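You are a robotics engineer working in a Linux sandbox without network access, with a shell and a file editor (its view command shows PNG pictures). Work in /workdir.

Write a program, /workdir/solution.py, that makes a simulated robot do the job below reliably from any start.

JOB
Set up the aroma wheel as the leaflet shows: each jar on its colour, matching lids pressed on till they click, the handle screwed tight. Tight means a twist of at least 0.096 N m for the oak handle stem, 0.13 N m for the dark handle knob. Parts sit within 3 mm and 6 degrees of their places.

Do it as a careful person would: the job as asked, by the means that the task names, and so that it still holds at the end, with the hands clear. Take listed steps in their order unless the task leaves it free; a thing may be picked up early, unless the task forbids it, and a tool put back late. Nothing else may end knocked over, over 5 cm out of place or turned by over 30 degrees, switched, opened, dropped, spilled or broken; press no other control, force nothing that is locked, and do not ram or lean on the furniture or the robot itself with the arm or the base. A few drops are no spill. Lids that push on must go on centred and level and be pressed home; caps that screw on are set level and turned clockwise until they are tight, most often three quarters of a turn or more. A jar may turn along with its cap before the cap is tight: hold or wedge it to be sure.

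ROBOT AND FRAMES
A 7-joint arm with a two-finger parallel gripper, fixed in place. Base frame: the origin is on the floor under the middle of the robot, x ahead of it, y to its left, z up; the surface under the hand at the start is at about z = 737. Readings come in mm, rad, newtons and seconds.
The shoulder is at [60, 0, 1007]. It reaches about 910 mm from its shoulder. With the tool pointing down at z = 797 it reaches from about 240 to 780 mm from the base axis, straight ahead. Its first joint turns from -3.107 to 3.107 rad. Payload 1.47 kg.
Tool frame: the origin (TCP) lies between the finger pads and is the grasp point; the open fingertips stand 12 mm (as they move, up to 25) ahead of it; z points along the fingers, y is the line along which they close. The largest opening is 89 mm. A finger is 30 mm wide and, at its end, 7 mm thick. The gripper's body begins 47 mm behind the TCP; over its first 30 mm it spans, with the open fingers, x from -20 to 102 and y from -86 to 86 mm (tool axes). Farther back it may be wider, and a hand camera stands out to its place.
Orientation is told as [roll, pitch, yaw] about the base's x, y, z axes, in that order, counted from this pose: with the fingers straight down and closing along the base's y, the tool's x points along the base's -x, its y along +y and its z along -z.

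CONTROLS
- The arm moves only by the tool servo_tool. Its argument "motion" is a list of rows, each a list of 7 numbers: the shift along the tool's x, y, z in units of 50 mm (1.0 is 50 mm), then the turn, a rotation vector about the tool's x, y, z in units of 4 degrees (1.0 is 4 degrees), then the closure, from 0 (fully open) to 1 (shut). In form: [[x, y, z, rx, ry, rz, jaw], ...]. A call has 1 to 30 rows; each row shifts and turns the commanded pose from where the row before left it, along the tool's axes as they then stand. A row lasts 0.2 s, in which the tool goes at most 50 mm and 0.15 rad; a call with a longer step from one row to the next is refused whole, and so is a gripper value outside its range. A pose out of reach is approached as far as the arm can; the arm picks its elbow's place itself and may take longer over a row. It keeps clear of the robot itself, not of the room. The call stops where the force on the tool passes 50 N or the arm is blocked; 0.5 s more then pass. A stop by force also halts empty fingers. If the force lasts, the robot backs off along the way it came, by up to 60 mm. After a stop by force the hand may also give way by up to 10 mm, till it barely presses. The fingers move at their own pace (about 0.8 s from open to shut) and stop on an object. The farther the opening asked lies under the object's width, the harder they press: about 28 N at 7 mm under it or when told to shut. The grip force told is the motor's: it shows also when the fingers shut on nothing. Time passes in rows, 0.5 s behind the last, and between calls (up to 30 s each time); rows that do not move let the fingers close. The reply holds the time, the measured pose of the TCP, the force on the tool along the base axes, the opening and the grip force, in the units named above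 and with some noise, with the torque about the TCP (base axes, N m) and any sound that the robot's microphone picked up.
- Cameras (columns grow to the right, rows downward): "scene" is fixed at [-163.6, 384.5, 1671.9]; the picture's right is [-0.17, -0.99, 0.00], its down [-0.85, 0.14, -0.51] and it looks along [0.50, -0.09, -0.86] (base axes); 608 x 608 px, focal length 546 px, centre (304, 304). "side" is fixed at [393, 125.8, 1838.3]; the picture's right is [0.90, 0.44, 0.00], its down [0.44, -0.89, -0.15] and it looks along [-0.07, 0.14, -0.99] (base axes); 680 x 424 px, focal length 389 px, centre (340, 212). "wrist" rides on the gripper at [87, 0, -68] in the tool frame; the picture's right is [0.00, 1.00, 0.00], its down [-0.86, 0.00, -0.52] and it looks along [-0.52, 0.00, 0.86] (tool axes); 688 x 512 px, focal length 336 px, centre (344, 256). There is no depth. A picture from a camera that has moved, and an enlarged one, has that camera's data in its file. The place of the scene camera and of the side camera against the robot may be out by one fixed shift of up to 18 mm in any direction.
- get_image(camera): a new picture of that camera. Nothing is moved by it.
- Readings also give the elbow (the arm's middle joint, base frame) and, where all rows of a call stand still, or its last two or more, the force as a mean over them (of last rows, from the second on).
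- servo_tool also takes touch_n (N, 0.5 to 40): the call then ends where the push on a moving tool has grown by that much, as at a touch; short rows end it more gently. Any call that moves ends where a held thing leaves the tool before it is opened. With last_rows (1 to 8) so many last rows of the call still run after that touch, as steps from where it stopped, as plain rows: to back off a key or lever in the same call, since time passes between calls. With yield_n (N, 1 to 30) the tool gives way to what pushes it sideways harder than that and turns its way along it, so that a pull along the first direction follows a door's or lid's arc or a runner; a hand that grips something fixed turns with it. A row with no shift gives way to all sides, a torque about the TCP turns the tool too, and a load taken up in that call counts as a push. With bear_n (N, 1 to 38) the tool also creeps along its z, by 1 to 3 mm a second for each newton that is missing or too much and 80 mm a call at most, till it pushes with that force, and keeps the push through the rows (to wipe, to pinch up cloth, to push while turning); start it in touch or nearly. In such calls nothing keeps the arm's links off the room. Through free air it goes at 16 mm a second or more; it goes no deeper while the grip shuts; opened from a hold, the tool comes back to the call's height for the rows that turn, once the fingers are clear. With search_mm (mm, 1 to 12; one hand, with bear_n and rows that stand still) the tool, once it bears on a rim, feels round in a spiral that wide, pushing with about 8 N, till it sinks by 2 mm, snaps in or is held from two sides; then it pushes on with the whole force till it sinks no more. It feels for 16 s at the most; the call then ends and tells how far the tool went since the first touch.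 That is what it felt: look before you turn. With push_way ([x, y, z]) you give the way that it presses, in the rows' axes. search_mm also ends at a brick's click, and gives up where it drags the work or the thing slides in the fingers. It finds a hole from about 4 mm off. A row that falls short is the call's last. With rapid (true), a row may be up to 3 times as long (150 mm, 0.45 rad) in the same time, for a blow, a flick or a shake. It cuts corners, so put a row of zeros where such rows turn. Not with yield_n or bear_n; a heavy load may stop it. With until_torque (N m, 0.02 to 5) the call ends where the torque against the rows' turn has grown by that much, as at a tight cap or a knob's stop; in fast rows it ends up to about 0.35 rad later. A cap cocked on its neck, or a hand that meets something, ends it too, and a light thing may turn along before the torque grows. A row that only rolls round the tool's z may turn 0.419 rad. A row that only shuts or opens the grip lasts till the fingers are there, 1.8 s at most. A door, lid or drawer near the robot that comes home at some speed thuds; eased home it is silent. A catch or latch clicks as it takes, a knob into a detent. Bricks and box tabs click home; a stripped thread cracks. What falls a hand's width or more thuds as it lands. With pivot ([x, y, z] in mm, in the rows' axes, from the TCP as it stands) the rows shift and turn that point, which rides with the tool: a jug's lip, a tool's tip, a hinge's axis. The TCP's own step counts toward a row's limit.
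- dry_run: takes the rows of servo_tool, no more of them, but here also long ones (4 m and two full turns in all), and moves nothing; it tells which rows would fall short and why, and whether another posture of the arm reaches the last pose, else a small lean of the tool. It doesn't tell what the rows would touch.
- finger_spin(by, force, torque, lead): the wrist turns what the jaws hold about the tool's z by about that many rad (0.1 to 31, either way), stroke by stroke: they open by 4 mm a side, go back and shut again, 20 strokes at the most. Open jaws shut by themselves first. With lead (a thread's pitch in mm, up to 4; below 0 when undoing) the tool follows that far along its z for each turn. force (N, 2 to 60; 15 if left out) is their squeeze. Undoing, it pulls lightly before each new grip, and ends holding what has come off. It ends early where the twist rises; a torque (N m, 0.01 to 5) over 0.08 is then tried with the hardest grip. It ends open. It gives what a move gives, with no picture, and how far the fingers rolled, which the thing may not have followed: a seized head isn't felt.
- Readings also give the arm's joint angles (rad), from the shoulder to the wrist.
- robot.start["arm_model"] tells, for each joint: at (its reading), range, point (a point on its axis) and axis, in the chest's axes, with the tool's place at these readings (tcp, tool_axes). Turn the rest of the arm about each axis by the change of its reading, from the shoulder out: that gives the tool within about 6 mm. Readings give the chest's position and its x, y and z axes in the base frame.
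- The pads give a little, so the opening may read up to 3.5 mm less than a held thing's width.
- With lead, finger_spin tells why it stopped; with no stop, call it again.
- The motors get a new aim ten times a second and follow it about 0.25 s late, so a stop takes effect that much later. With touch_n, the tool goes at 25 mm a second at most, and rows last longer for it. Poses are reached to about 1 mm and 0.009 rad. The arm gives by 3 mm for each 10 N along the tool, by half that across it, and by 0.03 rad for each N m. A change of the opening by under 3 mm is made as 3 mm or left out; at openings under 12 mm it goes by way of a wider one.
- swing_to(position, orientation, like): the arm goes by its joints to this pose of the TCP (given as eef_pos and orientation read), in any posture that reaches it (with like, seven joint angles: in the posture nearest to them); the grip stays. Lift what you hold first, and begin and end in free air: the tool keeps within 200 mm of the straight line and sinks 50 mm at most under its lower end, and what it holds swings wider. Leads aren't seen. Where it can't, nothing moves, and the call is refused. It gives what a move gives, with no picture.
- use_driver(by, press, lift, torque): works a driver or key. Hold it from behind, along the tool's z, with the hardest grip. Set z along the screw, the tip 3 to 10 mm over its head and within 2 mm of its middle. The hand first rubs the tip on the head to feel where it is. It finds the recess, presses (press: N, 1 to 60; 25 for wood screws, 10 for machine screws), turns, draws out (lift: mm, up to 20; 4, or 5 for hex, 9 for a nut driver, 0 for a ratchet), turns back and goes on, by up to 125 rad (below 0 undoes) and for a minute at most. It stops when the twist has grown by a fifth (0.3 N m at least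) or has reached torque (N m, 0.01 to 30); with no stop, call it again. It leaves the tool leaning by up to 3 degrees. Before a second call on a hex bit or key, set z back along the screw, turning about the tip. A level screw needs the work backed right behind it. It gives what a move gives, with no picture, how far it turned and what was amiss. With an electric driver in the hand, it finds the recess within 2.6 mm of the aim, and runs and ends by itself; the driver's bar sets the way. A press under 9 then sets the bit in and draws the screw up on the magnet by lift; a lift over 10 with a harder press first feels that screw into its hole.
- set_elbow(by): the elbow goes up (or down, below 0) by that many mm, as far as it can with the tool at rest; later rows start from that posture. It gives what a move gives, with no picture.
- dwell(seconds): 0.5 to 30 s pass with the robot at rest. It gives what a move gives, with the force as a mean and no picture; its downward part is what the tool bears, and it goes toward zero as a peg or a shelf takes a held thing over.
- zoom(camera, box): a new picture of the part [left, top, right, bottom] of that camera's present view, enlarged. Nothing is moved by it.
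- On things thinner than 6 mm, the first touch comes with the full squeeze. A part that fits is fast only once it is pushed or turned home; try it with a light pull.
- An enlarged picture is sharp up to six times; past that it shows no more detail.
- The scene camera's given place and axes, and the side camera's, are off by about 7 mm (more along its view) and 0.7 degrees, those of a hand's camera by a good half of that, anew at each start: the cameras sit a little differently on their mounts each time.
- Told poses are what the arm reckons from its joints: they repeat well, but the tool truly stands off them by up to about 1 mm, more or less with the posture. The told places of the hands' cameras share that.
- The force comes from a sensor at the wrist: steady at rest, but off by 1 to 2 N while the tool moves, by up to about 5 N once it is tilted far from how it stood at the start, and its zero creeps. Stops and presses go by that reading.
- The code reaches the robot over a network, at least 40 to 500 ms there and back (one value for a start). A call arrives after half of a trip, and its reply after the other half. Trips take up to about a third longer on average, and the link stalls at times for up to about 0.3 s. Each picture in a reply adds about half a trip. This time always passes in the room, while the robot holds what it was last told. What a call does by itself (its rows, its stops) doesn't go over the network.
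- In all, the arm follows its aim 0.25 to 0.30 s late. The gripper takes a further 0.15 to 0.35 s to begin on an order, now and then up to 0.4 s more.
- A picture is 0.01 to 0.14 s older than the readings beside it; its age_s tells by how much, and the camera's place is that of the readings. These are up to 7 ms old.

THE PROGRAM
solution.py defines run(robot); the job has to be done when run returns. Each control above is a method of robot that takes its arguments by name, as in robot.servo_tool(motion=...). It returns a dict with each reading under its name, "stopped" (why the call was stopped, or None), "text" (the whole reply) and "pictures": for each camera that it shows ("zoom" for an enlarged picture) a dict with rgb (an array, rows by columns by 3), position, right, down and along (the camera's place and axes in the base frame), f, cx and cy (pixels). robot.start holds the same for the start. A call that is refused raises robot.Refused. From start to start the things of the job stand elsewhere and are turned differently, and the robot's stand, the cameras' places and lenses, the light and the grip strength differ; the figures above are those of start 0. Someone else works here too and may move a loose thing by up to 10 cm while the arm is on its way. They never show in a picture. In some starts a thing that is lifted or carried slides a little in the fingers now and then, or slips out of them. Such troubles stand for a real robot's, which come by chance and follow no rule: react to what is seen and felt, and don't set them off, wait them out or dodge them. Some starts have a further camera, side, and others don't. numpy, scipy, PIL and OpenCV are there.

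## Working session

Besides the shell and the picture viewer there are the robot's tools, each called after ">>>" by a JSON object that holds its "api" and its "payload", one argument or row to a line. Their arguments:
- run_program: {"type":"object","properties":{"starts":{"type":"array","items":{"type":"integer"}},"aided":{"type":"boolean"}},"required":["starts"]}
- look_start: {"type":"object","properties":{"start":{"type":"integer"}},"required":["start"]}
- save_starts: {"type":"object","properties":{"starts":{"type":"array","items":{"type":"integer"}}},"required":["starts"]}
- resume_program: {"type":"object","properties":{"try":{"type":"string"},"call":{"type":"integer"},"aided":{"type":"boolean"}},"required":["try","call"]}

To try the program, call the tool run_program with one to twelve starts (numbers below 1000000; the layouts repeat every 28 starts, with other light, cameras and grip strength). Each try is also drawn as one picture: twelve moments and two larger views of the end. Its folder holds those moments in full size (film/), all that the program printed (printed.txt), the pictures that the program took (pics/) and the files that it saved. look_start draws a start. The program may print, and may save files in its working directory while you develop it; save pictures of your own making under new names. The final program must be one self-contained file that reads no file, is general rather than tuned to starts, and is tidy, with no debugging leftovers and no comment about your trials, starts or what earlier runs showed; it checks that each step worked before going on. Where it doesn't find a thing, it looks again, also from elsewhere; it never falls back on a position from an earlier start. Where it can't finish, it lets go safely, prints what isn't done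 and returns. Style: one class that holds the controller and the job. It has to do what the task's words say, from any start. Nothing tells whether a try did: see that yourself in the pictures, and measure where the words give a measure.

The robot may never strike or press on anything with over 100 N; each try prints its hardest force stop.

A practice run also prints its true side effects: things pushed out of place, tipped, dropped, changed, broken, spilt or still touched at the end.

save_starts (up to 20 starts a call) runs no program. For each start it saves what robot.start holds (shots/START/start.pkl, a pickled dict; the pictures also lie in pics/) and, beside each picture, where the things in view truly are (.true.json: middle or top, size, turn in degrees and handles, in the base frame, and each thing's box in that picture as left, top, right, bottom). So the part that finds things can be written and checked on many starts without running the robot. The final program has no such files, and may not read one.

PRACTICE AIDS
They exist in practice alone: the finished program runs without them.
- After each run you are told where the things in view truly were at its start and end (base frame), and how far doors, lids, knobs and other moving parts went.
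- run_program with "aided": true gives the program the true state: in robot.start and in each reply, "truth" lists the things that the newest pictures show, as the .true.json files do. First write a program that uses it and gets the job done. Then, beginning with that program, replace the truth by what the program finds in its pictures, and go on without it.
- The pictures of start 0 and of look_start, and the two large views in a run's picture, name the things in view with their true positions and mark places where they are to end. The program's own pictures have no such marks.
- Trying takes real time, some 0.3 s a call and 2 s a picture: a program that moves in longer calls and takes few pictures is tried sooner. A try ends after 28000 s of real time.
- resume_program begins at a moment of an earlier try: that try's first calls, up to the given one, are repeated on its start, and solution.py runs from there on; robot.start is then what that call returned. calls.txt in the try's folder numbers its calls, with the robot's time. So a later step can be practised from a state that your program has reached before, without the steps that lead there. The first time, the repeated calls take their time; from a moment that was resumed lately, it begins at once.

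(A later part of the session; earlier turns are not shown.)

```bash
cd /workdir/dev; cat p2_vision.py
```

```text
    # ------------------------------------------------------------------ pictures

    def mount(self, view, error):
        """Sets the view's place and axes from the told ones and the camera's error on its mount."""
        view.origin = view.told_origin + view.told_axes @ error[:3]
        view.axes = view.told_axes @ turn(error[3:])
        return view

    def make_view(self, picture, on_hand):
        left, _, right = np.linalg.svd(np.column_stack([picture["right"], picture["down"], picture["along"]]))
        rgb = cv2.GaussianBlur(np.asarray(picture["rgb"], dtype=np.float32), (0, 0), 0.7)
        view = SimpleNamespace(rgb=rgb, f=picture["f"], centre=np.array([picture["cx"], picture["cy"]]) - 0.5,
                               told_origin=np.array(picture["position"], dtype=float), told_axes=left @ right,
                               clear=np.ones(rgb.shape[:2], np.uint8), masks=None)
        self.mount(view, self.camera_error if on_hand else np.zeros(6))
        if on_hand:
            for box in hand_boxes(self.opening)[:9]:
                corners = np.stack(np.meshgrid(*(box + [[-1], [1]]).T), axis=-1).reshape(-1, 3)
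                self.fill(view.clear, self.project(view, self.position + corners @ self.axes.T), 0)
        return view

    def shoot(self, camera="wrist"):
        return self.make_view(self.robot.get_image(camera=camera)["pictures"][camera], camera == "wrist")

    def magnify(self, view, points):
        """An enlarged picture of the points from where the hand's view was just taken."""
        pixels = self.project(view, points)
        size = np.array(view.rgb.shape[1::-1])
        box = np.clip([pixels.min(axis=0) - 45, pixels.max(axis=0) + 25], 0, size).astype(int)
        return self.make_view(self.robot.zoom(camera="wrist", box=box.ravel().tolist())["pictures"]["zoom"], True)

    @staticmethod
    def project(view, points):
        local = (points - view.origin) @ view.axes
        return view.centre + view.f * local[..., :2] / np.maximum(local[..., 2:], 1.0)

    @staticmethod
    def cast(view, pixels, height):
        """Where the pixels' rays meet the level plane at that height."""
        flat = (np.asarray(pixels) - view.centre) / view.f
        rays = np.concatenate([flat, np.ones_like(flat[..., :1])], axis=-1) @ view.axes.T
        return view.origin + rays * (height - view.origin[2]) / np.minimum(rays[..., 2:], -1e-3)

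    @staticmethod
    def sample(image, pixels):
        """The image's values at a 2-D array of pixels; zero outside it."""
        return cv2.remap(image, np.clip(pixels, -9, 9999).astype(np.float32), None, cv2.INTER_LINEAR)

    @staticmethod
    def fill(mask, pixels, value):
        hull = cv2.convexHull(np.round(np.clip(pixels.reshape(-1, 2), -3000, 3000) * 8).astype(np.int32))
        cv2.fillConvexPoly(mask, hull, value, shift=3)

    @staticmethod
    def chroma(rgb):
        """Two opponent colours (red-green, yellow-blue) that do not depend on brightness."""
        red, green, blue = np.moveaxis(np.asarray(rgb, dtype=np.float32), -1, 0)
        total = red + green + blue + 12
        return np.stack([(red - green) / total, (red + green - 2 * blue) / total / np.float32(3 ** 0.5)], axis=-1)

    @staticmethod
    def grid(centre, reach, cell):
        """A level square of points round the centre."""
        steps = np.arange(-reach, reach + cell / 2, cell)
        x, y = np.meshgrid(steps, steps)
        return centre + np.stack([x, y, np.zeros_like(x)], axis=-1)

    def view_pose(self, target, heading, lean, distance):
        axes = hand_axes(heading, lean)
        return target - axes @ (CAMERA_PLACE + CAMERA_AXIS * distance), axes

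    # ------------------------------------------------------------------ the wheel

    def spot_wheel(self, views, centre, reach, cell):
        """Matches the wheel's colours against the views seen from above: (score, middle, yaw)."""
        points = self.grid(np.r_[centre[:2], self.table + WHEEL_HEIGHT], reach, cell)
        maps = []
        for view in views:
            pixels = self.project(view, points)
            maps.append(self.sample(self.chroma(view.rgb) * view.clear[..., None], pixels))
        patch = self.grid(np.zeros(3), cell * (PRINT_OUTER // cell), cell)
        printed = (span(patch) > PRINT_INNER) & (span(patch) < PRINT_OUTER)
        colours = self.chroma([PAINT[name] for name in SECTORS])
        colours -= colours.mean(axis=0)
        best = (-1.0, None, None)
        for yaw in np.radians(np.arange(0, 360, 5)):
            sector = ((np.arctan2(patch[..., 1], patch[..., 0]) - yaw) // (np.pi / 4)).astype(int) % 8
            template = (colours[sector] * printed[..., None]).astype(np.float32)
            score = cv2.matchTemplate(sum(maps), template, cv2.TM_CCORR) / (template ** 2).sum()
            row, column = np.add(np.unravel_index(score.argmax(), score.shape), len(patch) // 2)
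            if score.max() > best[0]:
                best = (score.max(), points[row, column], yaw)
        return best

    @staticmethod
    def wheel_print(pose):
        """Points on the borders of the coloured sectors, with directions from the black into the colour."""
        borders = pose[3] + np.radians(np.arange(0, 360, 45))
        inner = level((borders[:, None] + np.radians(np.arange(4.5, 41, 6))).ravel())
        outer = level((borders[:, None] + np.radians(np.arange(2.5, 43, 2.5))).ravel())
        points, normals = [inner * PRINT_INNER, outer * PRINT_OUTER], [inner, -outer]
        for radius in np.arange(40, 113, 6):
            for side in (1, -1):
                normals.append(level(borders + side * np.pi / 2))
                points.append(level(borders) * radius + normals[-1] * (0.4 + 0.008 * radius))
        return np.vstack(points) + pose[:3], np.vstack(normals)

    def image_normals(self, view, points, tangents, outward):
        pixels = self.project(view, points)
        normals = unit((self.project(view, points + tangents * 0.1) - pixels)[:, ::-1] * [1, -1])
        sense = np.sign(((self.project(view, points + outward * 0.1) - pixels) * normals).sum(axis=1))
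        return pixels, normals * sense[:, None]

    @staticmethod
    def peaks(strength, offsets):
        """For each row of strengths: the offset of its peak, its height, and whether it is a true peak."""
        index = strength[:, 1:-1].argmax(axis=1) + 1
        before, peak, after = (strength[np.arange(len(index)), index + shift] for shift in (-1, 0, 1))
        between = 0.5 * (before - after) / np.minimum(before - 2 * peak + after, -1e-6)
        return offsets[index] + between * (offsets[1] - offsets[0]), peak, (peak >= before) & (peak >= after)

    def wheel_edges(self, view, pose, reach):
        """Looks for the printed edges within `reach` pixels of where they should be."""
        points, outward = self.wheel_print(pose)
        pixels, normals = self.image_normals(view, points, np.cross(outward, UP), outward)
        offsets = np.arange(-reach, reach + 0.01, 0.25)
        probes = pixels[:, None] + normals[:, None] * offsets[:, None]
        value = self.sample(view.rgb, probes).max(axis=2)
        shift, height, found = self.peaks(value[:, 4:] - value[:, :-4], offsets[2:-2])
        found &= (height > 3) & self.sample(view.clear, probes).all(axis=1)
        return (pixels + normals * shift[:, None])[found], normals[found], found

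    def wheel_misfit(self, view, pose, edges):
        pixels, normals, found = edges
        return ((self.project(view, self.wheel_print(pose)[0][found]) - pixels) * normals).sum(axis=1)

    def fit_wheel(self, view, pose, reaches, height_known=True):
        """Fits the wheel's (x, y, z, yaw) to one view. Gives the pose and how many edge points agree with it."""
        guess, freedom = pose, np.array([50, 50, 0.01 if height_known else 50, 1])
        for reach in reaches:
            edges = self.wheel_edges(view, pose, reach)
            pose = least_squares(lambda x: np.r_[self.wheel_misfit(view, x, edges), (x - guess) / freedom], pose,
                                 loss="soft_l1", f_scale=reach / 10, x_scale=freedom).x
        return pose, int((np.abs(self.wheel_misfit(view, pose, edges)) < 0.7).sum())

    def find_wheel(self):
        """Finds the wheel roughly in the first pictures, else by looking round with the hand camera."""
        views = [self.make_view(picture, name == "wrist") for name, picture in self.robot.start["pictures"].items()]
        ahead = bearing(self.position - SHOULDER)
        for angle in ahead + np.array([0.0, 0.5, -0.5, 1.0, -1.0]):
            score, middle, _ = self.spot_wheel(views, SHOULDER, 900, 6.0)
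            if score > 0.3:
                view = self.look_at(middle, bearing(middle - SHOULDER) + 1.5, 0.3, 330)
                score, middle, yaw = self.spot_wheel([view], middle, 300, 3.0)
                if score > 0.4:
                    self.hub, self.wheel_yaw = middle - UP * WHEEL_HEIGHT, yaw
                    return
            views = [self.look_over(angle), self.shoot("scene")]
        raise RuntimeError("the wheel was not found")

    def calibrate(self, near_views, wide_views):
        """Fits the hand camera's error, the wheel's pose and the table's height to views from several sides."""
        views, edges = list(near_views), []
        for view in views:
            _, middle, yaw = self.spot_wheel([view], self.hub, 170, 2.0)
            pose, _ = self.fit_wheel(view, np.r_[middle, yaw], (12, 8, 5, 3), height_known=False)
            edges.append(self.wheel_edges(view, pose, 3))
        guess = state = np.r_[pose, np.zeros(6)]
        freedom = np.array([50, 50, 50, 1, 5, 5, 5, 0.02, 0.02, 0.02])

        def misfit(x):
            gaps = [self.wheel_misfit(self.mount(view, x[4:]), x[:4], seen) for view, seen in zip(views, edges)]
            return np.concatenate(gaps + [(x - guess) / freedom])

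        for reach in (2.5, 6, 4, 2.5, 2.5):
            state = least_squares(misfit, state, loss="soft_l1", f_scale=0.3, x_scale=freedom).x
            if reach > 2.5:
                views = near_views + wide_views
            edges = [self.wheel_edges(self.mount(view, state[4:]), state[:4], reach) for view in views]
        self.camera_error, self.wheel_yaw = state[4:], state[3]
        self.hub = state[:3] - UP * WHEEL_HEIGHT
        self.table = self.hub[2]
        shares = [(np.abs(self.wheel_misfit(view, state[:4], seen)) < 0.7).mean()
                  for view, seen in zip(views, edges) if seen[2].sum() > 100]
        self.say("shares", np.array(shares))  # DEBUG
        return len(shares) > len(near_views) and min(shares) > 0.4

    def look_at(self, target, heading, lean, distance):
        self.straighten_arm()
        self.travel(*self.off_the_walls(*self.view_pose(target, heading, lean, distance)))
        return self.shoot()

    def look_over(self, angle, radius=500.0, height=440.0):
        """A wide view straight down on the table."""
        return self.look_at(self.on_table(angle, radius), angle, 0.5, height)

    def on_table(self, angle, radius):
        """The point on the table at that bearing and distance from the robot."""
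        return np.r_[SHOULDER[:2], self.table] + level(angle) * radius
```

```bash
cd /workdir/dev; cat p3_parts.py
```

```text
    # ------------------------------------------------------------------ seeing the parts

    def learn_wood(self, views):
        """Takes the wood's colour from the table round the wheel."""
        ring = self.hub + level(np.arange(0, 6.28, 0.05))[None] * np.arange(135, 175, 8)[:, None, None]
        colours = [self.sample(view.rgb, pixels)[self.sample(view.clear, pixels) > 0]
                   for view, pixels in ((view, self.project(view, ring)) for view in views)]
        self.wood = np.median(self.chroma(np.vstack(colours)), axis=0)

    def learn_wheel(self, views):
        """Maps, by the mm in the wheel's own frame, where the bare wheel shows each of the parts' colours."""
        cells = self.grid(UP * WHEEL_HEIGHT, WHEEL_MAP_REACH, 1.0)
        points = self.hub + cells @ turn(UP * self.wheel_yaw).T
        for colour in {part.colour for part in self.parts}:
            shown = np.max([self.sample(self.masks(view)[colour], self.project(view, points)) for view in views], axis=0)
            self.wheel_colours[colour] = cv2.dilate(shown * (span(cells) < WHEEL_MAP_REACH), np.ones((3, 3)))

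    def masks(self, view):
        """For each colour name, the pixels that have it once the picture is balanced on the wood round them."""
        if view.masks is None:
            small = cv2.resize(view.rgb, None, fx=0.25, fy=0.25, interpolation=cv2.INTER_AREA)
            on_wood = (np.linalg.norm(self.chroma(small) - self.wood, axis=2) < 0.03).astype(np.float32)
            usual = np.median(small[on_wood > 0], axis=0) if on_wood.any() else WOOD
            on_wood *= small.sum(axis=2) > 0.55 * usual.sum()
            local = cv2.GaussianBlur(small * on_wood[..., None], (0, 0), 12) + 0.01 * usual
            local /= cv2.GaussianBlur(on_wood, (0, 0), 12)[..., None] + 0.01
            balanced = cv2.GaussianBlur(view.rgb, (0, 0), 0.7) / cv2.resize(local, view.rgb.shape[1::-1]) * WOOD
            chroma, light = self.chroma(balanced), balanced.sum(axis=2) / WOOD.sum()
            tint, off_wood = chroma - NEUTRAL, chroma - self.chroma(WOOD)
            hue, saturation = np.degrees(np.arctan2(tint[..., 1], tint[..., 0])), np.linalg.norm(tint, axis=2)
            masks = {name: (hue > low) & (hue <= high) & (saturation > least) & (saturation < most)
                     for name, (low, high, least, most) in HUES.items()}
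            masks["oak"] &= (off_wood @ [1.0, -0.1] > 0.013) & (light > 0.3)
            masks["white"] = (saturation < 0.05) & (light > 0.6)
            masks["dark"] = (light < 0.5) & ((saturation < 0.06) | ((saturation < 0.22) & (hue > -20) & (hue < 75)))
            masks["wood"] = (np.linalg.norm(off_wood, axis=2) < 0.035) & (light > 0.5)
            view.masks = {name: mask.astype(np.uint8) * view.clear for name, mask in masks.items()}
        return view.masks

    @staticmethod
    def body_points(kind, foot, axis, piece=0, share=1.0):
        """Points on rings round a piece's axis, at that share of its radius and length."""
        radii, heights = np.array(SHAPES[kind][piece], dtype=float).T
        steps = (heights[0] + heights[-1]) / 2 + np.linspace(-0.5, 0.5, 5) * (heights[-1] - heights[0]) * share
        ring = across(axis, np.arange(12) * np.pi / 6) * radii.max() * share
        return (foot + steps[:, None, None] * axis + ring).reshape(-1, 3)

    @staticmethod
    def outline(kind, foot, axis, eye):
        """The part's outline as seen from the eye: points on it, and outward directions square to the sight."""
        spokes = across(axis, np.arange(40) * np.pi / 20)
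        side = unit(np.cross(axis, eye - foot))
        front = np.cross(side, axis)
        outline = []
        for piece in SHAPES[kind]:
            profile = np.array([(0, piece[0][1]), *piece, (0, piece[-1][1])], dtype=float)
            faces = unit(np.diff(profile, axis=0)[:, ::-1] * [1, -1])
            rows = []
            for (radius, height), below, above in zip(piece, faces, faces[1:]):
                points = foot + axis * height + spokes * radius
                facing = [((spokes * face[0] + axis * face[1]) * (eye - points)).sum(axis=1) for face in (below, above)]
                outward = spokes * (below[0] + above[0]) + axis * (below[1] + above[1])
                rows.extend(np.stack([points, np.cross(spokes, axis), outward], axis=1)[facing[0] * facing[1] < 0])
            radius = profile[:, 0].max()
            wall = profile[profile[:, 0] == radius, 1]
            slant = radius / max((eye - foot) @ front, 1e-6)
            if slant < 1:
                for spoke in front * slant + side * np.sqrt(1 - slant ** 2) * [[1], [-1]]:
                    rows.extend([foot + axis * height + spoke * radius, axis, spoke]
                                for height in np.arange(wall.min() + 1, wall.max(), 2.5))
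            rows = np.array(rows)
            rays = rows[:, :1] + unit(rows[:, :1] - eye) * np.arange(-90, 90, 2.0)[:, None] - foot
            for other in (np.array(other).T for other in SHAPES[kind] if other is not piece):
                reach = np.interp(rays @ axis, other[1], other[0], left=0, right=0)
                rows = rows[~(np.linalg.norm(np.cross(rays, axis), axis=2) < reach).any(axis=1)]
            outline.append(rows)
        points, tangents, outward = np.vstack(outline).transpose(1, 0, 2)
        normals = unit(np.cross(tangents, points - eye))
        return points, normals * np.sign((normals * outward).sum(axis=1))[:, None]

    def shares(self, view, points, *names):
        """For each row of points: the share in sight and, of these, the shares with each named colour."""
        pixels = self.project(view, points)
        seen = self.sample(view.clear, pixels).mean(axis=1)
        return [seen] + [self.sample(self.masks(view)[name], pixels).mean(axis=1) / np.maximum(seen, 0.01)
                         for name in names]

    def likeness(self, part, views, feet, axis):
        """How well, from 0 to 1, the views show this part with its foot at each of the places."""
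        foot = feet.mean(axis=0)
        shifts = (feet - foot)[:, None]
        top = foot + axis * height_of(part.kind)
        total, weights = np.zeros(len(feet)), np.full(len(feet), 1e-12)
        for view in views:
            edge, outward = self.outline(part.kind, foot, axis, view.origin)
            body = np.vstack([self.body_points(part.kind, foot, axis, share=0.6), edge - outward * 2])
            pad_shows = part.kind == "jar" and axis @ unit(view.origin - top) > 0.4
            if pad_shows:
                rays = view.origin - body
                on_top = body + rays * ((top - body) @ axis / (rays @ axis))[:, None]
                body = body[np.linalg.norm(on_top - top, axis=1) > 10.5]
            seen, inside, bare = self.shares(view, body + shifts, part.colour, "wood")
            _, outside, wood = self.shares(view, edge + outward * 3.5 + shifts, part.colour, "wood")
            inside = np.minimum(1.4 * inside, np.maximum(inside, 1 - bare))
            if pad_shows:
                inside *= 0.4 + 0.6 * self.shares(view, top + across(axis, np.arange(6.0)) * 4 + shifts, "white")[1]
            if part.kind == "stem":
                stud = self.body_points("stem", foot, axis, piece=1, share=0.6)
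                inside *= 0.7 + 0.3 * self.shares(view, stud + shifts, "brass")[1]
            weight = (seen > 0.8) / np.linalg.norm(view.origin - foot) ** 3
            total += weight * (inside - outside) * np.minimum(1, wood / 0.35)
            weights += weight
        return total / weights

    def is_vacant(self, points, part):
        """Where the part's middle could be: off the wheel, the leaflet and the other parts."""
        vacant = (span(points - self.hub) > WHEEL_RADIUS + 4) & (self.leaflet_distance(points) > 4)
        for other in self.parts:
            if other is not part and other.foot is not None:
                vacant &= span(points - middle_of(other.kind, other.foot, other.axis)) > 22
        return vacant

    def search(self, part, views, centre, reach, axes):
        """Each likely (score, foot, axis) for the part on the table within `reach` of the centre."""
        half = height_of(part.kind) / 2
        cells = self.grid(np.r_[centre[:2], self.table + breadth(part.kind, axes[0], UP) / 2], reach, 2.5)
        hits, wood = (self.table_map(views, cells, name) for name in (part.colour, "wood"))
        blobs = (uniform_filter(hits, 11) - uniform_filter(hits, 27)) * uniform_filter(wood, 27)
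        blobs *= self.is_vacant(cells, part)
        candidates, least = [], max(0.03, 0.15 * blobs.max())
        for _ in range(6):
            if blobs.max() < least:
                break
            near = span(cells - cells[np.unravel_index(blobs.argmax(), blobs.shape)]) < 12 + 0.7 * half
            blobs[near] = 0
            middles = cells[near][self.is_vacant(cells[near], part)]
            poses = []
            for axis in axes:
                scores = self.likeness(part, views, middles - axis * half, axis)
                poses.append((scores.max(), middles[scores.argmax()] - axis * half, axis))
            poses.sort(key=lambda pose: -pose[0])
            candidates += poses[:1] + [pose for pose in poses if pose[2] @ poses[0][2] < 0][:1]
        return [candidate for candidate in candidates if candidate[0] > 0.45]

    def sight(self, part, views, centre, reach, attitudes=None):
        """The best (merit, foot, axis) that the views show for a part on the table; no merit where they show none."""
        best, needed = (0.0, None, None), 1.05
        part.score, part.agree = 0, 0  # DEBUG
        for axes in attitudes or resting_axes():
            for score, foot, axis in self.search(part, views, centre, reach, axes):
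                nearest = sorted(views, key=lambda view: -self.in_sight(view, part.kind, foot, axis) ** 4
                                 / np.linalg.norm(view.origin - foot))
                for view in nearest[:3]:
                    *pose, agreement = self.fit_resting(view, part.kind, foot, axis)
                    if score + agreement > part.score + part.agree: part.score, part.agree = score, agreement  # DEBUG
                    if agreement > (0.45 if axis @ part.axis > 0.9 else 0.53) and score + agreement > max(best[0], needed):
                        best = (score + agreement, *pose)
            if best[0] > 1.4:
                break
            needed = max(needed, best[0] + 0.1)
        return best

    def find_again(self, part, view):
        """Finds a part in a near view, resting as it did. Tells whether it was seen so."""
        axes = [part.axis] if stands(part.axis) else level(bearing(part.axis) + np.array([0.0, -0.17, 0.17]))
        merit, foot, axis = self.sight(part, [view], part.foot, 130, [axes])
        part.foot = foot
        if merit:
            part.foot, part.axis = self.orient(part, [view], foot, axis)
        return bool(merit)

    def settle(self, part, views):
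        """Tells from enlarged views of a part on the table how it rests, and notes its pose."""
        kind, best = part.kind, (1.4, part.foot, part.axis)
        middle = middle_of(kind, part.foot, part.axis)
        views = [view for view in views if self.in_sight(view, kind, part.foot, part.axis) > 0.9]
        self.ranking = []  # DEBUG
        for axis in sum(resting_axes(), []) if views else ():
            cells = self.grid(np.r_[middle[:2], self.table + breadth(kind, axis, UP) / 2], 20, 2.0)
            feet = cells.reshape(-1, 3) - axis * height_of(kind) / 2
            scores = self.likeness(part, views, feet, axis)
            merit, foot = scores.max(), feet[scores > scores.max() - 0.03].mean(axis=0)
            for view in views:
                foot, axis, agreement = self.fit_resting(view, kind, foot, axis)
                merit += 2 * agreement / len(views)
            self.ranking.append((merit, scores.max(), axis))  # DEBUG
            if merit > best[0]:
                best = (merit, foot, axis)
        part.foot, part.axis = self.orient(part, views, *best[1:])

    def stray_view(self, view, colour):
        """A view of the wheel in which the colour counts in full only where neither the wheel nor a known part has it."""
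        masks, hidden = self.masks(view), self.clear_of_parts(view) < view.clear
        face = self.cast(view, np.dstack(np.indices(view.clear.shape)[::-1]), self.table + WHEEL_HEIGHT)
        cells = ((face - self.hub) @ turn(UP * self.wheel_yaw))[..., :2] + WHEEL_MAP_REACH
        unsure = hidden | (self.sample(self.wheel_colours[colour], cells) * masks[colour] > 0)
        stray = np.where(unsure, 0.3, masks[colour]).astype(np.float32)
        bare = ((stray == 0) > masks["white"]) * view.clear
        return SimpleNamespace(**{**vars(view), "masks": {**masks, colour: stray, "wood": bare}})

    def find_on_wheel(self, part, views):
        """Searches the views for a part that has fallen on the wheel, in any pose, and notes that pose."""
        kind, views = part.kind, [self.stray_view(view, part.colour) for view in views]
        layers = [self.grid(self.hub + UP * height, WHEEL_RADIUS + 40, 3.0) for height in np.arange(9, 100, 3.0)]
        votes = [np.mean([self.sample(view.masks[part.colour], self.project(view, layer)) for view in views], axis=0)
                 for layer in layers]
        cells = np.reshape(layers, (-1, 3))[np.argsort(-uniform_filter(votes, 7), axis=None)[:600]]
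        candidates = []
        for rise in np.radians(np.arange(-90, 91, 15)):
            for angle in np.linspace(0, 2 * np.pi, int(24 * np.cos(rise)) + 1, endpoint=False):
                axis = level(angle) * np.cos(rise) + UP * np.sin(rise)
                feet = cells - axis * height_of(kind) / 2
                scores = self.likeness(part, views, feet, axis)
                for index in np.argsort(-scores)[:20]:
                    body = self.body_points(kind, feet[index], axis)
                    if min(self.room(body).min(), body[:, 2].min() - self.table) > -4:
                        candidates.append((scores[index], feet[index], axis))
                        break
        best = (0.0,)
        for score, foot, axis in sorted(candidates, key=lambda candidate: -candidate[0])[:40]:
            merit = score
            for view in views:
                foot, axis, agreement = self.fit_part(view, kind, foot, axis, view.axes.T[:2], view.axes.T[2], reach=2.5)
                merit += 2 * agreement / len(views)
            if score > 0.35 and merit > best[0]:
                best = (merit, foot, axis)
                part.score, part.agree = score, (merit - score) / 2  # DEBUG
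        if best[0] > 1.3:
            part.foot, part.axis = self.orient(part, views, *best[1:])

    def fit_resting(self, view, kind, foot, axis):
        return self.fit_part(view, kind, foot, axis, np.eye(3)[:2], () if stands(axis) else UP)

    def orient(self, part, views, foot, axis):
        """The foot and axis, turned end for end where a lid shows its hollow side in place of its top."""
        middle, half = middle_of(part.kind, foot, axis), height_of(part.kind) / 2
        votes = 0.0
        self.hollow = []  # DEBUG
        for view in views if part.kind == "lid" else ():
            facing = axis @ unit(view.origin - middle)
            if abs(facing) > 0.3:
                end = middle + axis * half * np.sign(facing)
                rings = end + across(axis, np.arange(24) * np.pi / 12) * [[[14.3]], [[10.3]]]
                rim, inside = np.log(self.sample(view.rgb, self.project(view, rings)).sum(axis=2) + 10)
                self.hollow += [round(facing, 2), round(float(np.median(np.abs(rim - inside))), 2)]  # DEBUG
                votes += facing * (0.17 - np.median(np.abs(rim - inside)))
        return (foot, axis) if votes >= 0 else (middle + axis * half, -axis)

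    def in_sight(self, view, kind, foot, axis):
        """The share of a part so placed that is in the picture and not behind the hand."""
        return self.shares(view, self.body_points(kind, foot, axis, share=1.2)[None])[0][0]

    def find_leaflet(self, views):
        """Finds the leaflet's lower edge as the straight border of paper beyond the wheel."""
        cells = self.grid(self.hub, 600, 3.0)
        paper = self.table_map(views, cells, "white") - self.table_map(views, cells, "wood")
        sideways, away = np.meshgrid(np.arange(-540, 541, 3.0), np.arange(120, 480, 3.0))
        best = -np.inf
        for angle in bearing(self.hub - SHOULDER) + np.arange(-1.2, 1.2, 0.01):
            points = self.hub + away[..., None] * level(angle) + sideways[..., None] * level(angle + np.pi / 2)
            strip = self.sample(paper, (points - cells[0, 0])[..., :2] / 3)
            border = np.minimum(strip[4:] + strip[3:-1], -strip[:-4] - strip[1:-3])
            score = cv2.blur(border, (int(LEAFLET_WIDTH / 3) + 1, 1))
            if score.max() > best:
                best = score.max()
                self.leaflet = (points[2:-2][np.unravel_index(score.argmax(), score.shape)], level(angle))
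        return best

    def leaflet_distance(self, points):
        """How far the points are from the leaflet and the room under and behind it."""
        middle, back = self.leaflet
        offset = points - middle
        ahead = offset[..., 2] * np.cos(LEAFLET_SLOPE) - offset @ back * np.sin(LEAFLET_SLOPE)
        beside = np.abs(offset @ np.cross(UP, back)) - LEAFLET_WIDTH / 2
        return np.maximum.reduce([ahead, beside, offset[..., 2] - LEAFLET_LENGTH * np.sin(LEAFLET_SLOPE)])

    def edge_points(self, kind, foot, axis, eye):
        """The outline and the rings on the part's top, where that shows."""
        points, normals = ([array] for array in self.outline(kind, foot, axis, eye))
        top, spokes = foot + axis * height_of(kind), across(axis, np.arange(24) * np.pi / 12)
        for radius in TOP_RINGS[kind] if axis @ unit(eye - top) > 0.2 else ():
            points.append(top + spokes * radius)
            normals.append(unit(np.cross(np.cross(spokes, axis), points[-1] - eye)))
        return np.vstack(points), np.vstack(normals)

    def fit_part(self, view, kind, foot, axis, shifts, turns=(), pivot=None, reach=4.0):
        """Lays the part's edges on the picture's, free along `shifts` and about `turns`: foot, axis, agreement."""
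        shifts, turns = np.reshape(shifts, (-1, 3)), np.reshape(turns, (-1, 3))
        pivot = foot + axis * height_of(kind) / 2 if pivot is None else pivot
        pitch, half = 0.1, 120
        blur = int(max(4, np.linalg.norm(view.origin - foot) / view.f / pitch))
        for limit in (reach, 1.0):
            points, normals = self.edge_points(kind, foot, axis, view.origin)
            offsets = np.arange(-half - blur, half + blur + 1) * pitch
            probes = self.project(view, points[:, None] + normals[:, None] * offsets[:, None])
            rgb, clear = self.sample(view.rgb, probes), self.sample(view.clear, probes)
            look = np.dstack([self.chroma(rgb) * 4, np.log(rgb.sum(axis=2) + 30) * 0.7])
            slope = np.linalg.norm(look[:, 2 * blur:] - look[:, :-2 * blur], axis=2)
            slope *= clear[:, 2 * blur:] * clear[:, :-2 * blur]
            sharp = slope ** 2 / (maximum_filter1d(slope, 5 * blur, axis=1) ** 2 + 0.05 ** 2)
            effect = np.hstack([normals @ shifts.T, np.cross(points - pivot, normals) @ turns.T / 30])
            ticks = np.linspace(-limit, limit, 17)
            changes = np.stack(np.meshgrid(*[ticks] * effect.shape[1]), axis=-1).reshape(-1, effect.shape[1])
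            index = np.clip(np.round(changes @ effect.T / pitch).astype(int), -half, half) + half
            scores = sharp[np.arange(len(points)), index].mean(axis=1)
            change = changes[scores.argmax()]
            shift, spin = change[:len(shifts)] @ shifts, turn(change[len(shifts):] @ turns / 30)
            foot, axis, pivot = pivot + shift + spin @ (foot - pivot), spin @ axis, pivot + shift
        return foot, axis, scores.max()

    def table_map(self, views, cells, name):
        """For each cell on the table: the share of the views that show the named colour there."""
        shown, seen = np.zeros((2, *cells.shape[:2]), np.float32)
        for view in views:
            pixels = self.project(view, cells)
            shown += self.sample(self.masks(view)[name], pixels)
            seen += self.sample(view.clear, pixels)
        return shown / np.maximum(seen, 1)

    def find_bounds(self, views):
        """Notes the room that is sure to be free of walls: over the table's wood and from there to the robot."""
        cells = self.grid(self.hub, 800, 5.0)
        wood = (self.table_map(views, cells, "wood") > 0.4).astype(np.uint8)
        _, labels, boxes, _ = cv2.connectedComponentsWithStats(cv2.morphologyEx(wood, cv2.MORPH_OPEN, np.ones((7, 7))))
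        large = boxes[:, cv2.CC_STAT_AREA] > 1000
        points = [cells[(labels > 0) & large[labels]], SHOULDER + level(np.arange(12) * np.pi / 6) * 400]
        self.bounds = ConvexHull(np.vstack(points)[:, :2]).equations
```

```bash
cd /workdir/dev; cat p4_plan.py
```

```text
    # ------------------------------------------------------------------ keeping track

    def loose_parts(self):
        return [part for part in self.parts if not part.fitted and (self.held is None or part is not self.held.part)]

    def sweep(self, offset=0.0):
        """Wide views all along the table: a far row, a near one, and two along its near edge."""
        self.ask_opening(NARROW_OPENING)
        ahead = bearing(self.hub - SHOULDER) + offset
        way = -1 if bearing(self.position - SHOULDER) > ahead else 1
        return ([self.look_over(ahead + way * side, 610) for side in (-0.8, -0.4, 0.0, 0.4, 0.8)]
                + [self.look_over(ahead + way * side, 440) for side in (0.6, 0.0, -0.6)]
                + [self.look_at(self.on_table(ahead + way * side, 380), ahead - way * side * 4, 0.25, 400)
                   for side in (-0.3, 0.3)])

    def take_stock(self, views, searches=()):
        """Carries out the searches (part, centre, reach) and finds the parts that are no longer in place.

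        Those that show most plainly are noted first, so that they are not taken for others.
        """
        searches = list(searches) + [
            (part, part.foot, 160) for part in self.loose_parts()
            if part.foot is not None and not self.is_on_wheel(part)
            and any(self.in_sight(view, part.kind, part.foot, part.axis) == 1 for view in views)
            and self.likeness(part, views, part.foot[None], part.axis)[0] < 0.3]
        sightings = [(self.sight(part, views, *area), part, area) for part, *area in searches]
        for (merit, foot, axis), part, area in sorted(sightings, key=lambda sighting: -sighting[0][0]):
            if merit and not self.is_vacant(middle_of(part.kind, foot, axis), part):
                merit, foot, axis = self.sight(part, views, *area)
            if len(searches) < 9 or merit < 1.4 or part.kind == "stem": self.say("stock", part.name, "%.2f %.2f" % (part.score, part.agree), part.foot, foot, axis)  # DEBUG
            if merit:
                part.foot, part.axis = foot, axis

    def survey(self):
        """Finds the wheel, calibrates the hand camera on it, and finds the leaflet and the parts."""
        self.ask_opening(FULL_OPENING)
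        self.find_wheel()
        top, outward = self.hub + UP * WHEEL_HEIGHT, bearing(self.hub - SHOULDER)
        near_views = [self.look_at(top, outward + side, lean, 235)
                      for side, lean in ((1.6, 0.0), (0.8, 0.4), (0.0, 0.0), (-1.6, 0.0))]
        wide_views = self.sweep()
        if not self.calibrate(near_views, wide_views):
            self.camera_error, self.table = np.zeros(6), NOMINAL_TABLE
            raise RuntimeError("the pictures of the wheel do not agree")
        self.learn_wood(near_views)
        self.learn_wheel(near_views)
        self.find_leaflet(wide_views)
        self.find_bounds(wide_views)
        self.take_stock(wide_views, [(part, self.hub, 640) for part in self.parts])
        places = [part.foot for part in self.parts if part.foot is not None]
        places += list(self.hub + level(np.arange(12) * np.pi / 6) * WHEEL_RADIUS)
        self.work_area = cv2.convexHull(np.array([place[:2] for place in places], dtype=np.float32))

    def look_for(self, part):
        """Looks for a part that is not where it was thought to be: round the hand, on the wheel, all over the table."""
        centre = self.position
        self.ask_opening(NARROW_OPENING)
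        radius = np.clip(span(centre - SHOULDER), 400, 640)
        views = [self.look_over(bearing(centre - SHOULDER) + side, radius) for side in (-0.2, 0.2)]
        self.take_stock(views, [(part, centre, 300)])
        for offset in (0.2, -0.2, 0.0):
            if part.foot is not None:
                return
            self.look_for_wheel()
            outward = bearing(self.hub - SHOULDER) + offset
            self.find_on_wheel(part, [self.look_at(self.hub, outward + side, 0.25, 300) for side in (1.7, 0.0, -1.7)])
            if part.foot is None:
                alike = [other for other in self.loose_parts() if other.foot is None or other.colour == part.colour]
                for other in alike:
                    other.foot = None
                self.take_stock(self.sweep(offset), [(other, self.hub, 700) for other in alike])
        if part.foot is None:
            raise LookupError(f"the {part.name} is nowhere to be seen")

    def inspect(self, part):
        """Looks closely at a part on the table, from two sides and from above."""
        middle = middle_of(part.kind, part.foot, part.axis)
        angle, radius = bearing(middle - SHOULDER), span(middle - SHOULDER)
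        surround = middle + level(np.arange(8) * np.pi / 4) * height_of(part.kind) * 0.6
        beyond = 170 if radius < 520 else -170
        self.ask_opening(NARROW_OPENING)
        views = []
        for side, ahead in ((-170, beyond), (170, beyond), (0, 0)):
            distance = np.clip(radius + ahead, 400, 640)
            views.append(self.magnify(self.look_over(angle + side / distance, distance, 330), surround))
        self.settle(part, views)

    def seat(self, colour):
        """The middle of that colour's ring, on the wheel's face."""
        angle = self.wheel_yaw + (SECTORS.index(colour) + 0.5) * np.pi / 4
        return self.hub + level(angle) * SEAT_CIRCLE + UP * WHEEL_HEIGHT

    def home(self, part):
        """Where the part's foot belongs."""
        if part.kind in HANDLE_LEVELS:
            return self.hub + UP * HANDLE_LEVELS[part.kind]
        return self.seat(part.colour) + UP * (LID_LEVEL if part.kind == "lid" else 0)

    def clear_of_parts(self, view):
        """The pixels that show neither the hand nor a part whose place is known."""
        clear = view.clear.copy()
        for part in self.parts:
            if part.foot is not None:
                for piece in range(len(SHAPES[part.kind])):
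                    self.fill(clear, self.project(view, self.body_points(part.kind, part.foot, part.axis, piece, 1.2)), 0)
        if self.held:
            self.fill(clear, self.project(view, self.body_points(self.held.part.kind, *self.held_pose(), share=1.3)), 0)
        return clear

    def track_wheel(self, view, pose=None):
        """Refits the wheel to what the view shows of its print. Tells whether it was about where expected."""
        pose = np.r_[self.hub + UP * WHEEL_HEIGHT, self.wheel_yaw] if pose is None else pose
        view = SimpleNamespace(**{**vars(view), "clear": self.clear_of_parts(view)})
        expected = self.sample(view.clear, self.project(view, self.wheel_print(pose)[0][None])).sum()
        pose, agreeing = self.fit_wheel(view, pose, (8, 5, 3, 2))
        self.wheel_quality = (agreeing, int(expected))  # DEBUG
        if agreeing < max(50, 0.5 * expected):
            return False
        self.hub, self.wheel_yaw = np.r_[pose[:2], self.table], pose[3]
        for part in self.parts:
            if part.fitted:
                part.foot = self.home(part)
        return True

    def look_for_wheel(self):
        for side in (0.0, 0.25, -0.25):
            view = self.look_at(self.hub, bearing(self.hub - SHOULDER) + side, 0.4, 380)
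            _, middle, yaw = self.spot_wheel([view], self.hub, 280, 2.0)
            if self.track_wheel(view, np.r_[middle, yaw]):
                return
        raise RuntimeError("the wheel was lost from sight")

    def held_pose(self):
        """The held part's foot and axis in the base frame."""
        return self.position + self.axes @ self.held.foot, self.axes @ self.held.axis

    def track_held(self, view):
        """Measures how the held part has slid and swung in the fingers; a big change has to show plainly."""
        if not self.is_holding():
            raise RuntimeError(f"the {self.held.part.name} is not in the fingers")
        kind, (foot, axis) = self.held.part.kind, self.held_pose()
        close, hinge = self.view_of_held(view), self.axes[:, 1]
        slides = np.arange(0, min(31, height_of(kind)), 6)

        def merit(fit):
            return fit[2] - abs(fit[0][2] - foot[2]) / 200 - min(0.12, np.linalg.norm(fit[1] - axis) * 5)

        best = max((self.fit_part(close, kind, foot - UP * slide, axis, [UP, hinge * 0.4]) for slide in slides), key=merit)
        if best[2] < 0.5:
            centred = foot + hinge * (hinge @ (best[0] - foot))
            pads = centred + axis * (axis @ (self.position + self.axes[:, 2] * 15 - foot))
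            swung = [self.fit_part(close, kind, pads + spin @ (centred - pads) - UP * slide, spin @ axis, UP, hinge, pads)
                     for spin in turn(hinge * np.arange(-0.4, 0.5, 0.2)[:, None]) for slide in slides]
            best = max([best] + swung, key=merit)
        self.say("held", kind, self.axes.T @ (best[0] - foot), "%.1f %.2f" % (np.degrees(turn_between(axis, best[1]) @ hinge), best[2]))  # DEBUG
        if best[2] > 0.42:
            self.held.foot, self.held.axis = self.axes.T @ (best[0] - self.position), self.axes.T @ best[1]

    def view_of_held(self, view):
        close = self.magnify(view, self.outline(self.held.part.kind, *self.held_pose(), view.origin)[0])
        close.clear[:] = 1
        return close

    # ------------------------------------------------------------------ planning

    def moving_points(self, opening):
        """Points on the hand and on what it holds, also once that has slid, in the tool frame."""
        points = [hand_points(round(opening))]
        if self.held:
            kind, foot, axis = self.held.part.kind, self.held.foot, self.held.axis
            points += [self.body_points(kind, foot - axis * slide, axis) for slide in (0, min(12, height_of(kind) / 4))]
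        return np.vstack(points)

    def room(self, points, ignore=None):
        """How far each point is from the wheel, the leaflet and the parts."""
        bodies = [(self.seat(colour), UP, SEAT_RADIUS, SEAT_HEIGHT) for colour in SECTORS]
        bodies += [(part.foot, part.axis, radius_of(part.kind), height_of(part.kind))
                   for part in self.parts if part.foot is not None and part is not ignore]
        low, high = points.min(axis=0) - 130, points.max(axis=0) + 130
        gaps = [cylinder_distance(points, *body) for body in bodies if (low < body[0]).all() and (body[0] < high).all()]
        gaps += [cylinder_distance(points, self.hub, UP, WHEEL_RADIUS, WHEEL_HEIGHT), self.leaflet_distance(points)]
        return np.min(gaps, axis=0)

    def wall_room(self, position, axes):
        """How far the hand and wrist stay within the room that is sure to be free of walls."""
        arm = posture(position, axes)
        joints = np.vstack([position + np.array([[0, 0, -60], [35, 0, -80]]) @ axes.T, arm.flange, arm.wrist])
        return -(joints[:, :2] @ self.bounds[:, :2].T + self.bounds[:, 2]).max() - LINK_RADIUS

    def off_the_walls(self, position, axes):
        """The pose, swung round the robot's base toward the wheel as far as the walls call for."""
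        while self.wall_room(position, axes) < 0:
            astray = wrap(bearing(self.hub - SHOULDER) - bearing(position - SHOULDER))
            if abs(astray) < 0.02:
                break
            spin = turn(UP * 0.01 * np.sign(astray))
            position, axes = SHOULDER + spin @ (position - SHOULDER), spin @ axes
        return position, axes

    def clearance(self, position, axes, opening, part):
        """The least room round the hand and forearm at work on a part; below zero where the pose cannot be taken."""
        arm, local = posture(position, axes), hand_points(round(opening))
        links = [arm.flange, arm.wrist] + [arm.wrist - arm.forearm * length for length in (70, 140)]
        points = np.vstack([position + local @ axes.T, links])
        if not (arm.easy and posture(position + UP * 70, axes).easy) or points[:, 2].min() < self.table - 3:
            return -100.0
        margins = np.r_[np.where(local[:, 2] < -30, 3.0, 0.0), np.full(len(links), LINK_RADIUS)]
        over_table = (points[:, 2] - self.table - margins)[margins > 0]
        return min((self.room(points, part) - margins).min(), over_table.min(), self.wall_room(position, axes))

    @staticmethod
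    def standing_grasp(part, heading, lean):
        """The tool pose that takes a standing part by its wall; leaning fingers take a low one at their corners."""
        axes, base = hand_axes(heading, lean), part.foot + part.axis * height_of(part.kind) * (part.axis[2] < 0)
        aside = -10 * np.tan(lean) if part.kind in ("jar", "stem") else min(11.0, 35 * lean)
        height = max(GRIP_LEVELS[part.kind], min(2.0, GRIP_LEVELS[part.kind]) + (15 - aside) * np.sin(lean))
        return base + UP * height - axes @ [-aside, 0, tip_ahead(2 * radius_of(part.kind))], axes

    def standing_grasps(self, part):
        """Each (merit, pose, opening) for a standing part, leaning only to reach it or to turn it over."""
        outward, width = bearing(part.foot - SHOULDER), 2 * radius_of(part.kind)
        options, most_room = [], 0.0
        for lean in (0.0, 0.2, 0.35, 0.5, 0.65, 0.8, 0.95):
            for roll in np.arange(-2.7, 2.71, 0.15):
                pose = self.standing_grasp(part, outward + roll, lean)
                for gap in (18, 9):
                    room = min(self.clearance(*pose, width + gap, part), gap / 2 + 1)
                    most_room = max(most_room, room)
                    if room > 0.5:
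                        options.append((room - abs(roll) * 0.8 - lean * 4, pose, width + gap))
            if most_room > 3.5 and part.axis[2] > 0:
                break
        return options

    @staticmethod
    def lying_grasp(part, axes):
        """The tool position that takes a lying part, by its wall or its ends, with the tips clear of what it lies on."""
        width, middle = breadth(part.kind, part.axis, axes[:, 1]), middle_of(part.kind, part.foot, part.axis)
        by_ends = abs(part.axis @ axes[:, 1]) > 0.7
        centre = middle if by_ends else part.foot + part.axis * LYING_GRIP_LEVELS[part.kind]
        centre = centre + axes[:, 0] * 11 * axes[2, 0]
        tips = centre + np.array([(x, y, 0) for x in (-16, 16) for y in (-width / 2 - 13, width / 2 + 13)]) @ axes.T
        floor = middle[2] - breadth(part.kind, part.axis, UP) / 2
        depth = min(12.0, (tips[:, 2].min() - floor - 1.8) / -axes[2, 2])
        if part.axis @ axes[:, 2] < -0.5:
            centre = centre - part.axis * min(0.0, ((tips + axes[:, 2] * depth - part.foot) @ part.axis).min())
        return centre + axes[:, 2] * (depth - tip_ahead(width)) if depth > 2 else None

    def lying_grasps(self, part):
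        """Each (merit, pose, opening) for a lying part, best pitched toward its top and not swayed round its axis."""
        ways = [(0.0, sway) for sway in np.radians([0, 10, -10, 18, -18])]
        if height_of(part.kind) < FULL_OPENING - 20:
            ways.append((np.pi / 2, 0.0))
        options = []
        for (skew, sway), pitch, roll in product(ways, np.radians(np.arange(-55, 66, 10)), (0.0, np.pi)):
            axes = turn(part.axis * sway) @ hand_axes(bearing(-part.axis) + skew, pitch) @ turn(UP * roll)
            position, opening = self.lying_grasp(part, axes), breadth(part.kind, part.axis, axes[:, 1]) + 14
            room = -np.inf if position is None else self.clearance(position, axes, opening, part)
            if room > 1:
                awkward = abs(pitch) + 1 if skew else abs(pitch - 0.75) + 2 * abs(sway)
                options.append((min(room, 10) - 10 * awkward, (position, axes), opening))
        return options

    def free_spots(self, near):
        """Places on the table, among where the parts were laid out, with the most room first."""
        cells = self.grid(self.hub, 460, 20.0).reshape(-1, 3)
        radii = span(cells - SHOULDER)
        inside = np.array([cv2.pointPolygonTest(self.work_area, tuple(cell[:2]), True) > 20 for cell in cells])
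        cells = cells[inside & (radii > 330) & (radii < 660)]
        room = self.room(cells + UP * 10)
        order = np.argsort(span(cells - near) / 15 - np.minimum(room, 85))
        spots = []
        for cell in cells[order[room[order] > 35]]:
            if all(span(cell - spot) > 45 for spot in spots):
                spots.append(cell)
        return spots[:10]

    @staticmethod
    def pose_for(hold, foot, axis, heading):
        """The tool pose, turned least from pointing down with that heading, that puts a held part so."""
        axes = hand_axes(heading)
        axes = turn(turn_between(axes @ hold.axis, axis)) @ axes
        return foot - axes @ hold.foot, axes

    @staticmethod
    def hold_of(part, position, axes):
        return SimpleNamespace(part=part, foot=axes.T @ (part.foot - position), axis=axes.T @ part.axis)

    def plan_set_down(self, hold, spots, attitude):
        """The tool pose that puts a part, so held, on one of the spots: upright (1), lying (0) or upside down (-1)."""
        kind, best = hold.part.kind, (-np.inf, None)
        for rank, spot in enumerate(spots):
            outward = bearing(spot - SHOULDER)
            for heading in outward + np.arange(-3.0, 3.1, 0.3):
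                axis = UP * attitude if attitude else level(bearing(hand_axes(heading) @ hold.axis))
                if abs(axis @ level(outward)) > 0.4:
                    continue
                foot = spot + (UP * breadth(kind, axis, UP) - axis * height_of(kind)) / 2
                position, axes = self.pose_for(hold, foot, axis, heading)
                room = min(self.clearance(position, axes, breadth(kind, axis, axes[:, 1]) + 20, hold.part),
                           self.room(foot + axis * height_of(kind) * [[0], [1]], hold.part).min() - radius_of(kind))
                merit = min(room, 20) - rank - abs(posture(position, axes).roll)
                if room > 4 and merit > best[0]:
                    best = (merit, (position, axes))
            if best[0] > 16 - rank:
                break
        return best[1]

    def plan_grasp(self, part):
        """The best pose and opening to take a part, if possible such that it can be put down more upright."""
        options = self.standing_grasps(part) if stands(part.axis) else self.lying_grasps(part)
        if not options:
            return None
        options.sort(key=lambda option: -option[0])
        attitude = round(part.axis[2])
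        if attitude < 1:
            spots, tried = self.free_spots(part.foot), set()
            for _, pose, opening in options:
                hold = self.hold_of(part, *pose)
                way = tuple(hold.axis.round(2))
                if way not in tried and self.plan_set_down(hold, spots, attitude + 1):
                    return pose, opening
                tried.add(way)
        return options[0][1:]

    def is_holding(self):
        return self.held is not None and self.reply["finger_force"] > 5 and self.opening > 3

    def is_on_wheel(self, part):
        return span(self.body_points(part.kind, part.foot, part.axis) - self.hub).min() < WHEEL_RADIUS - 2
```

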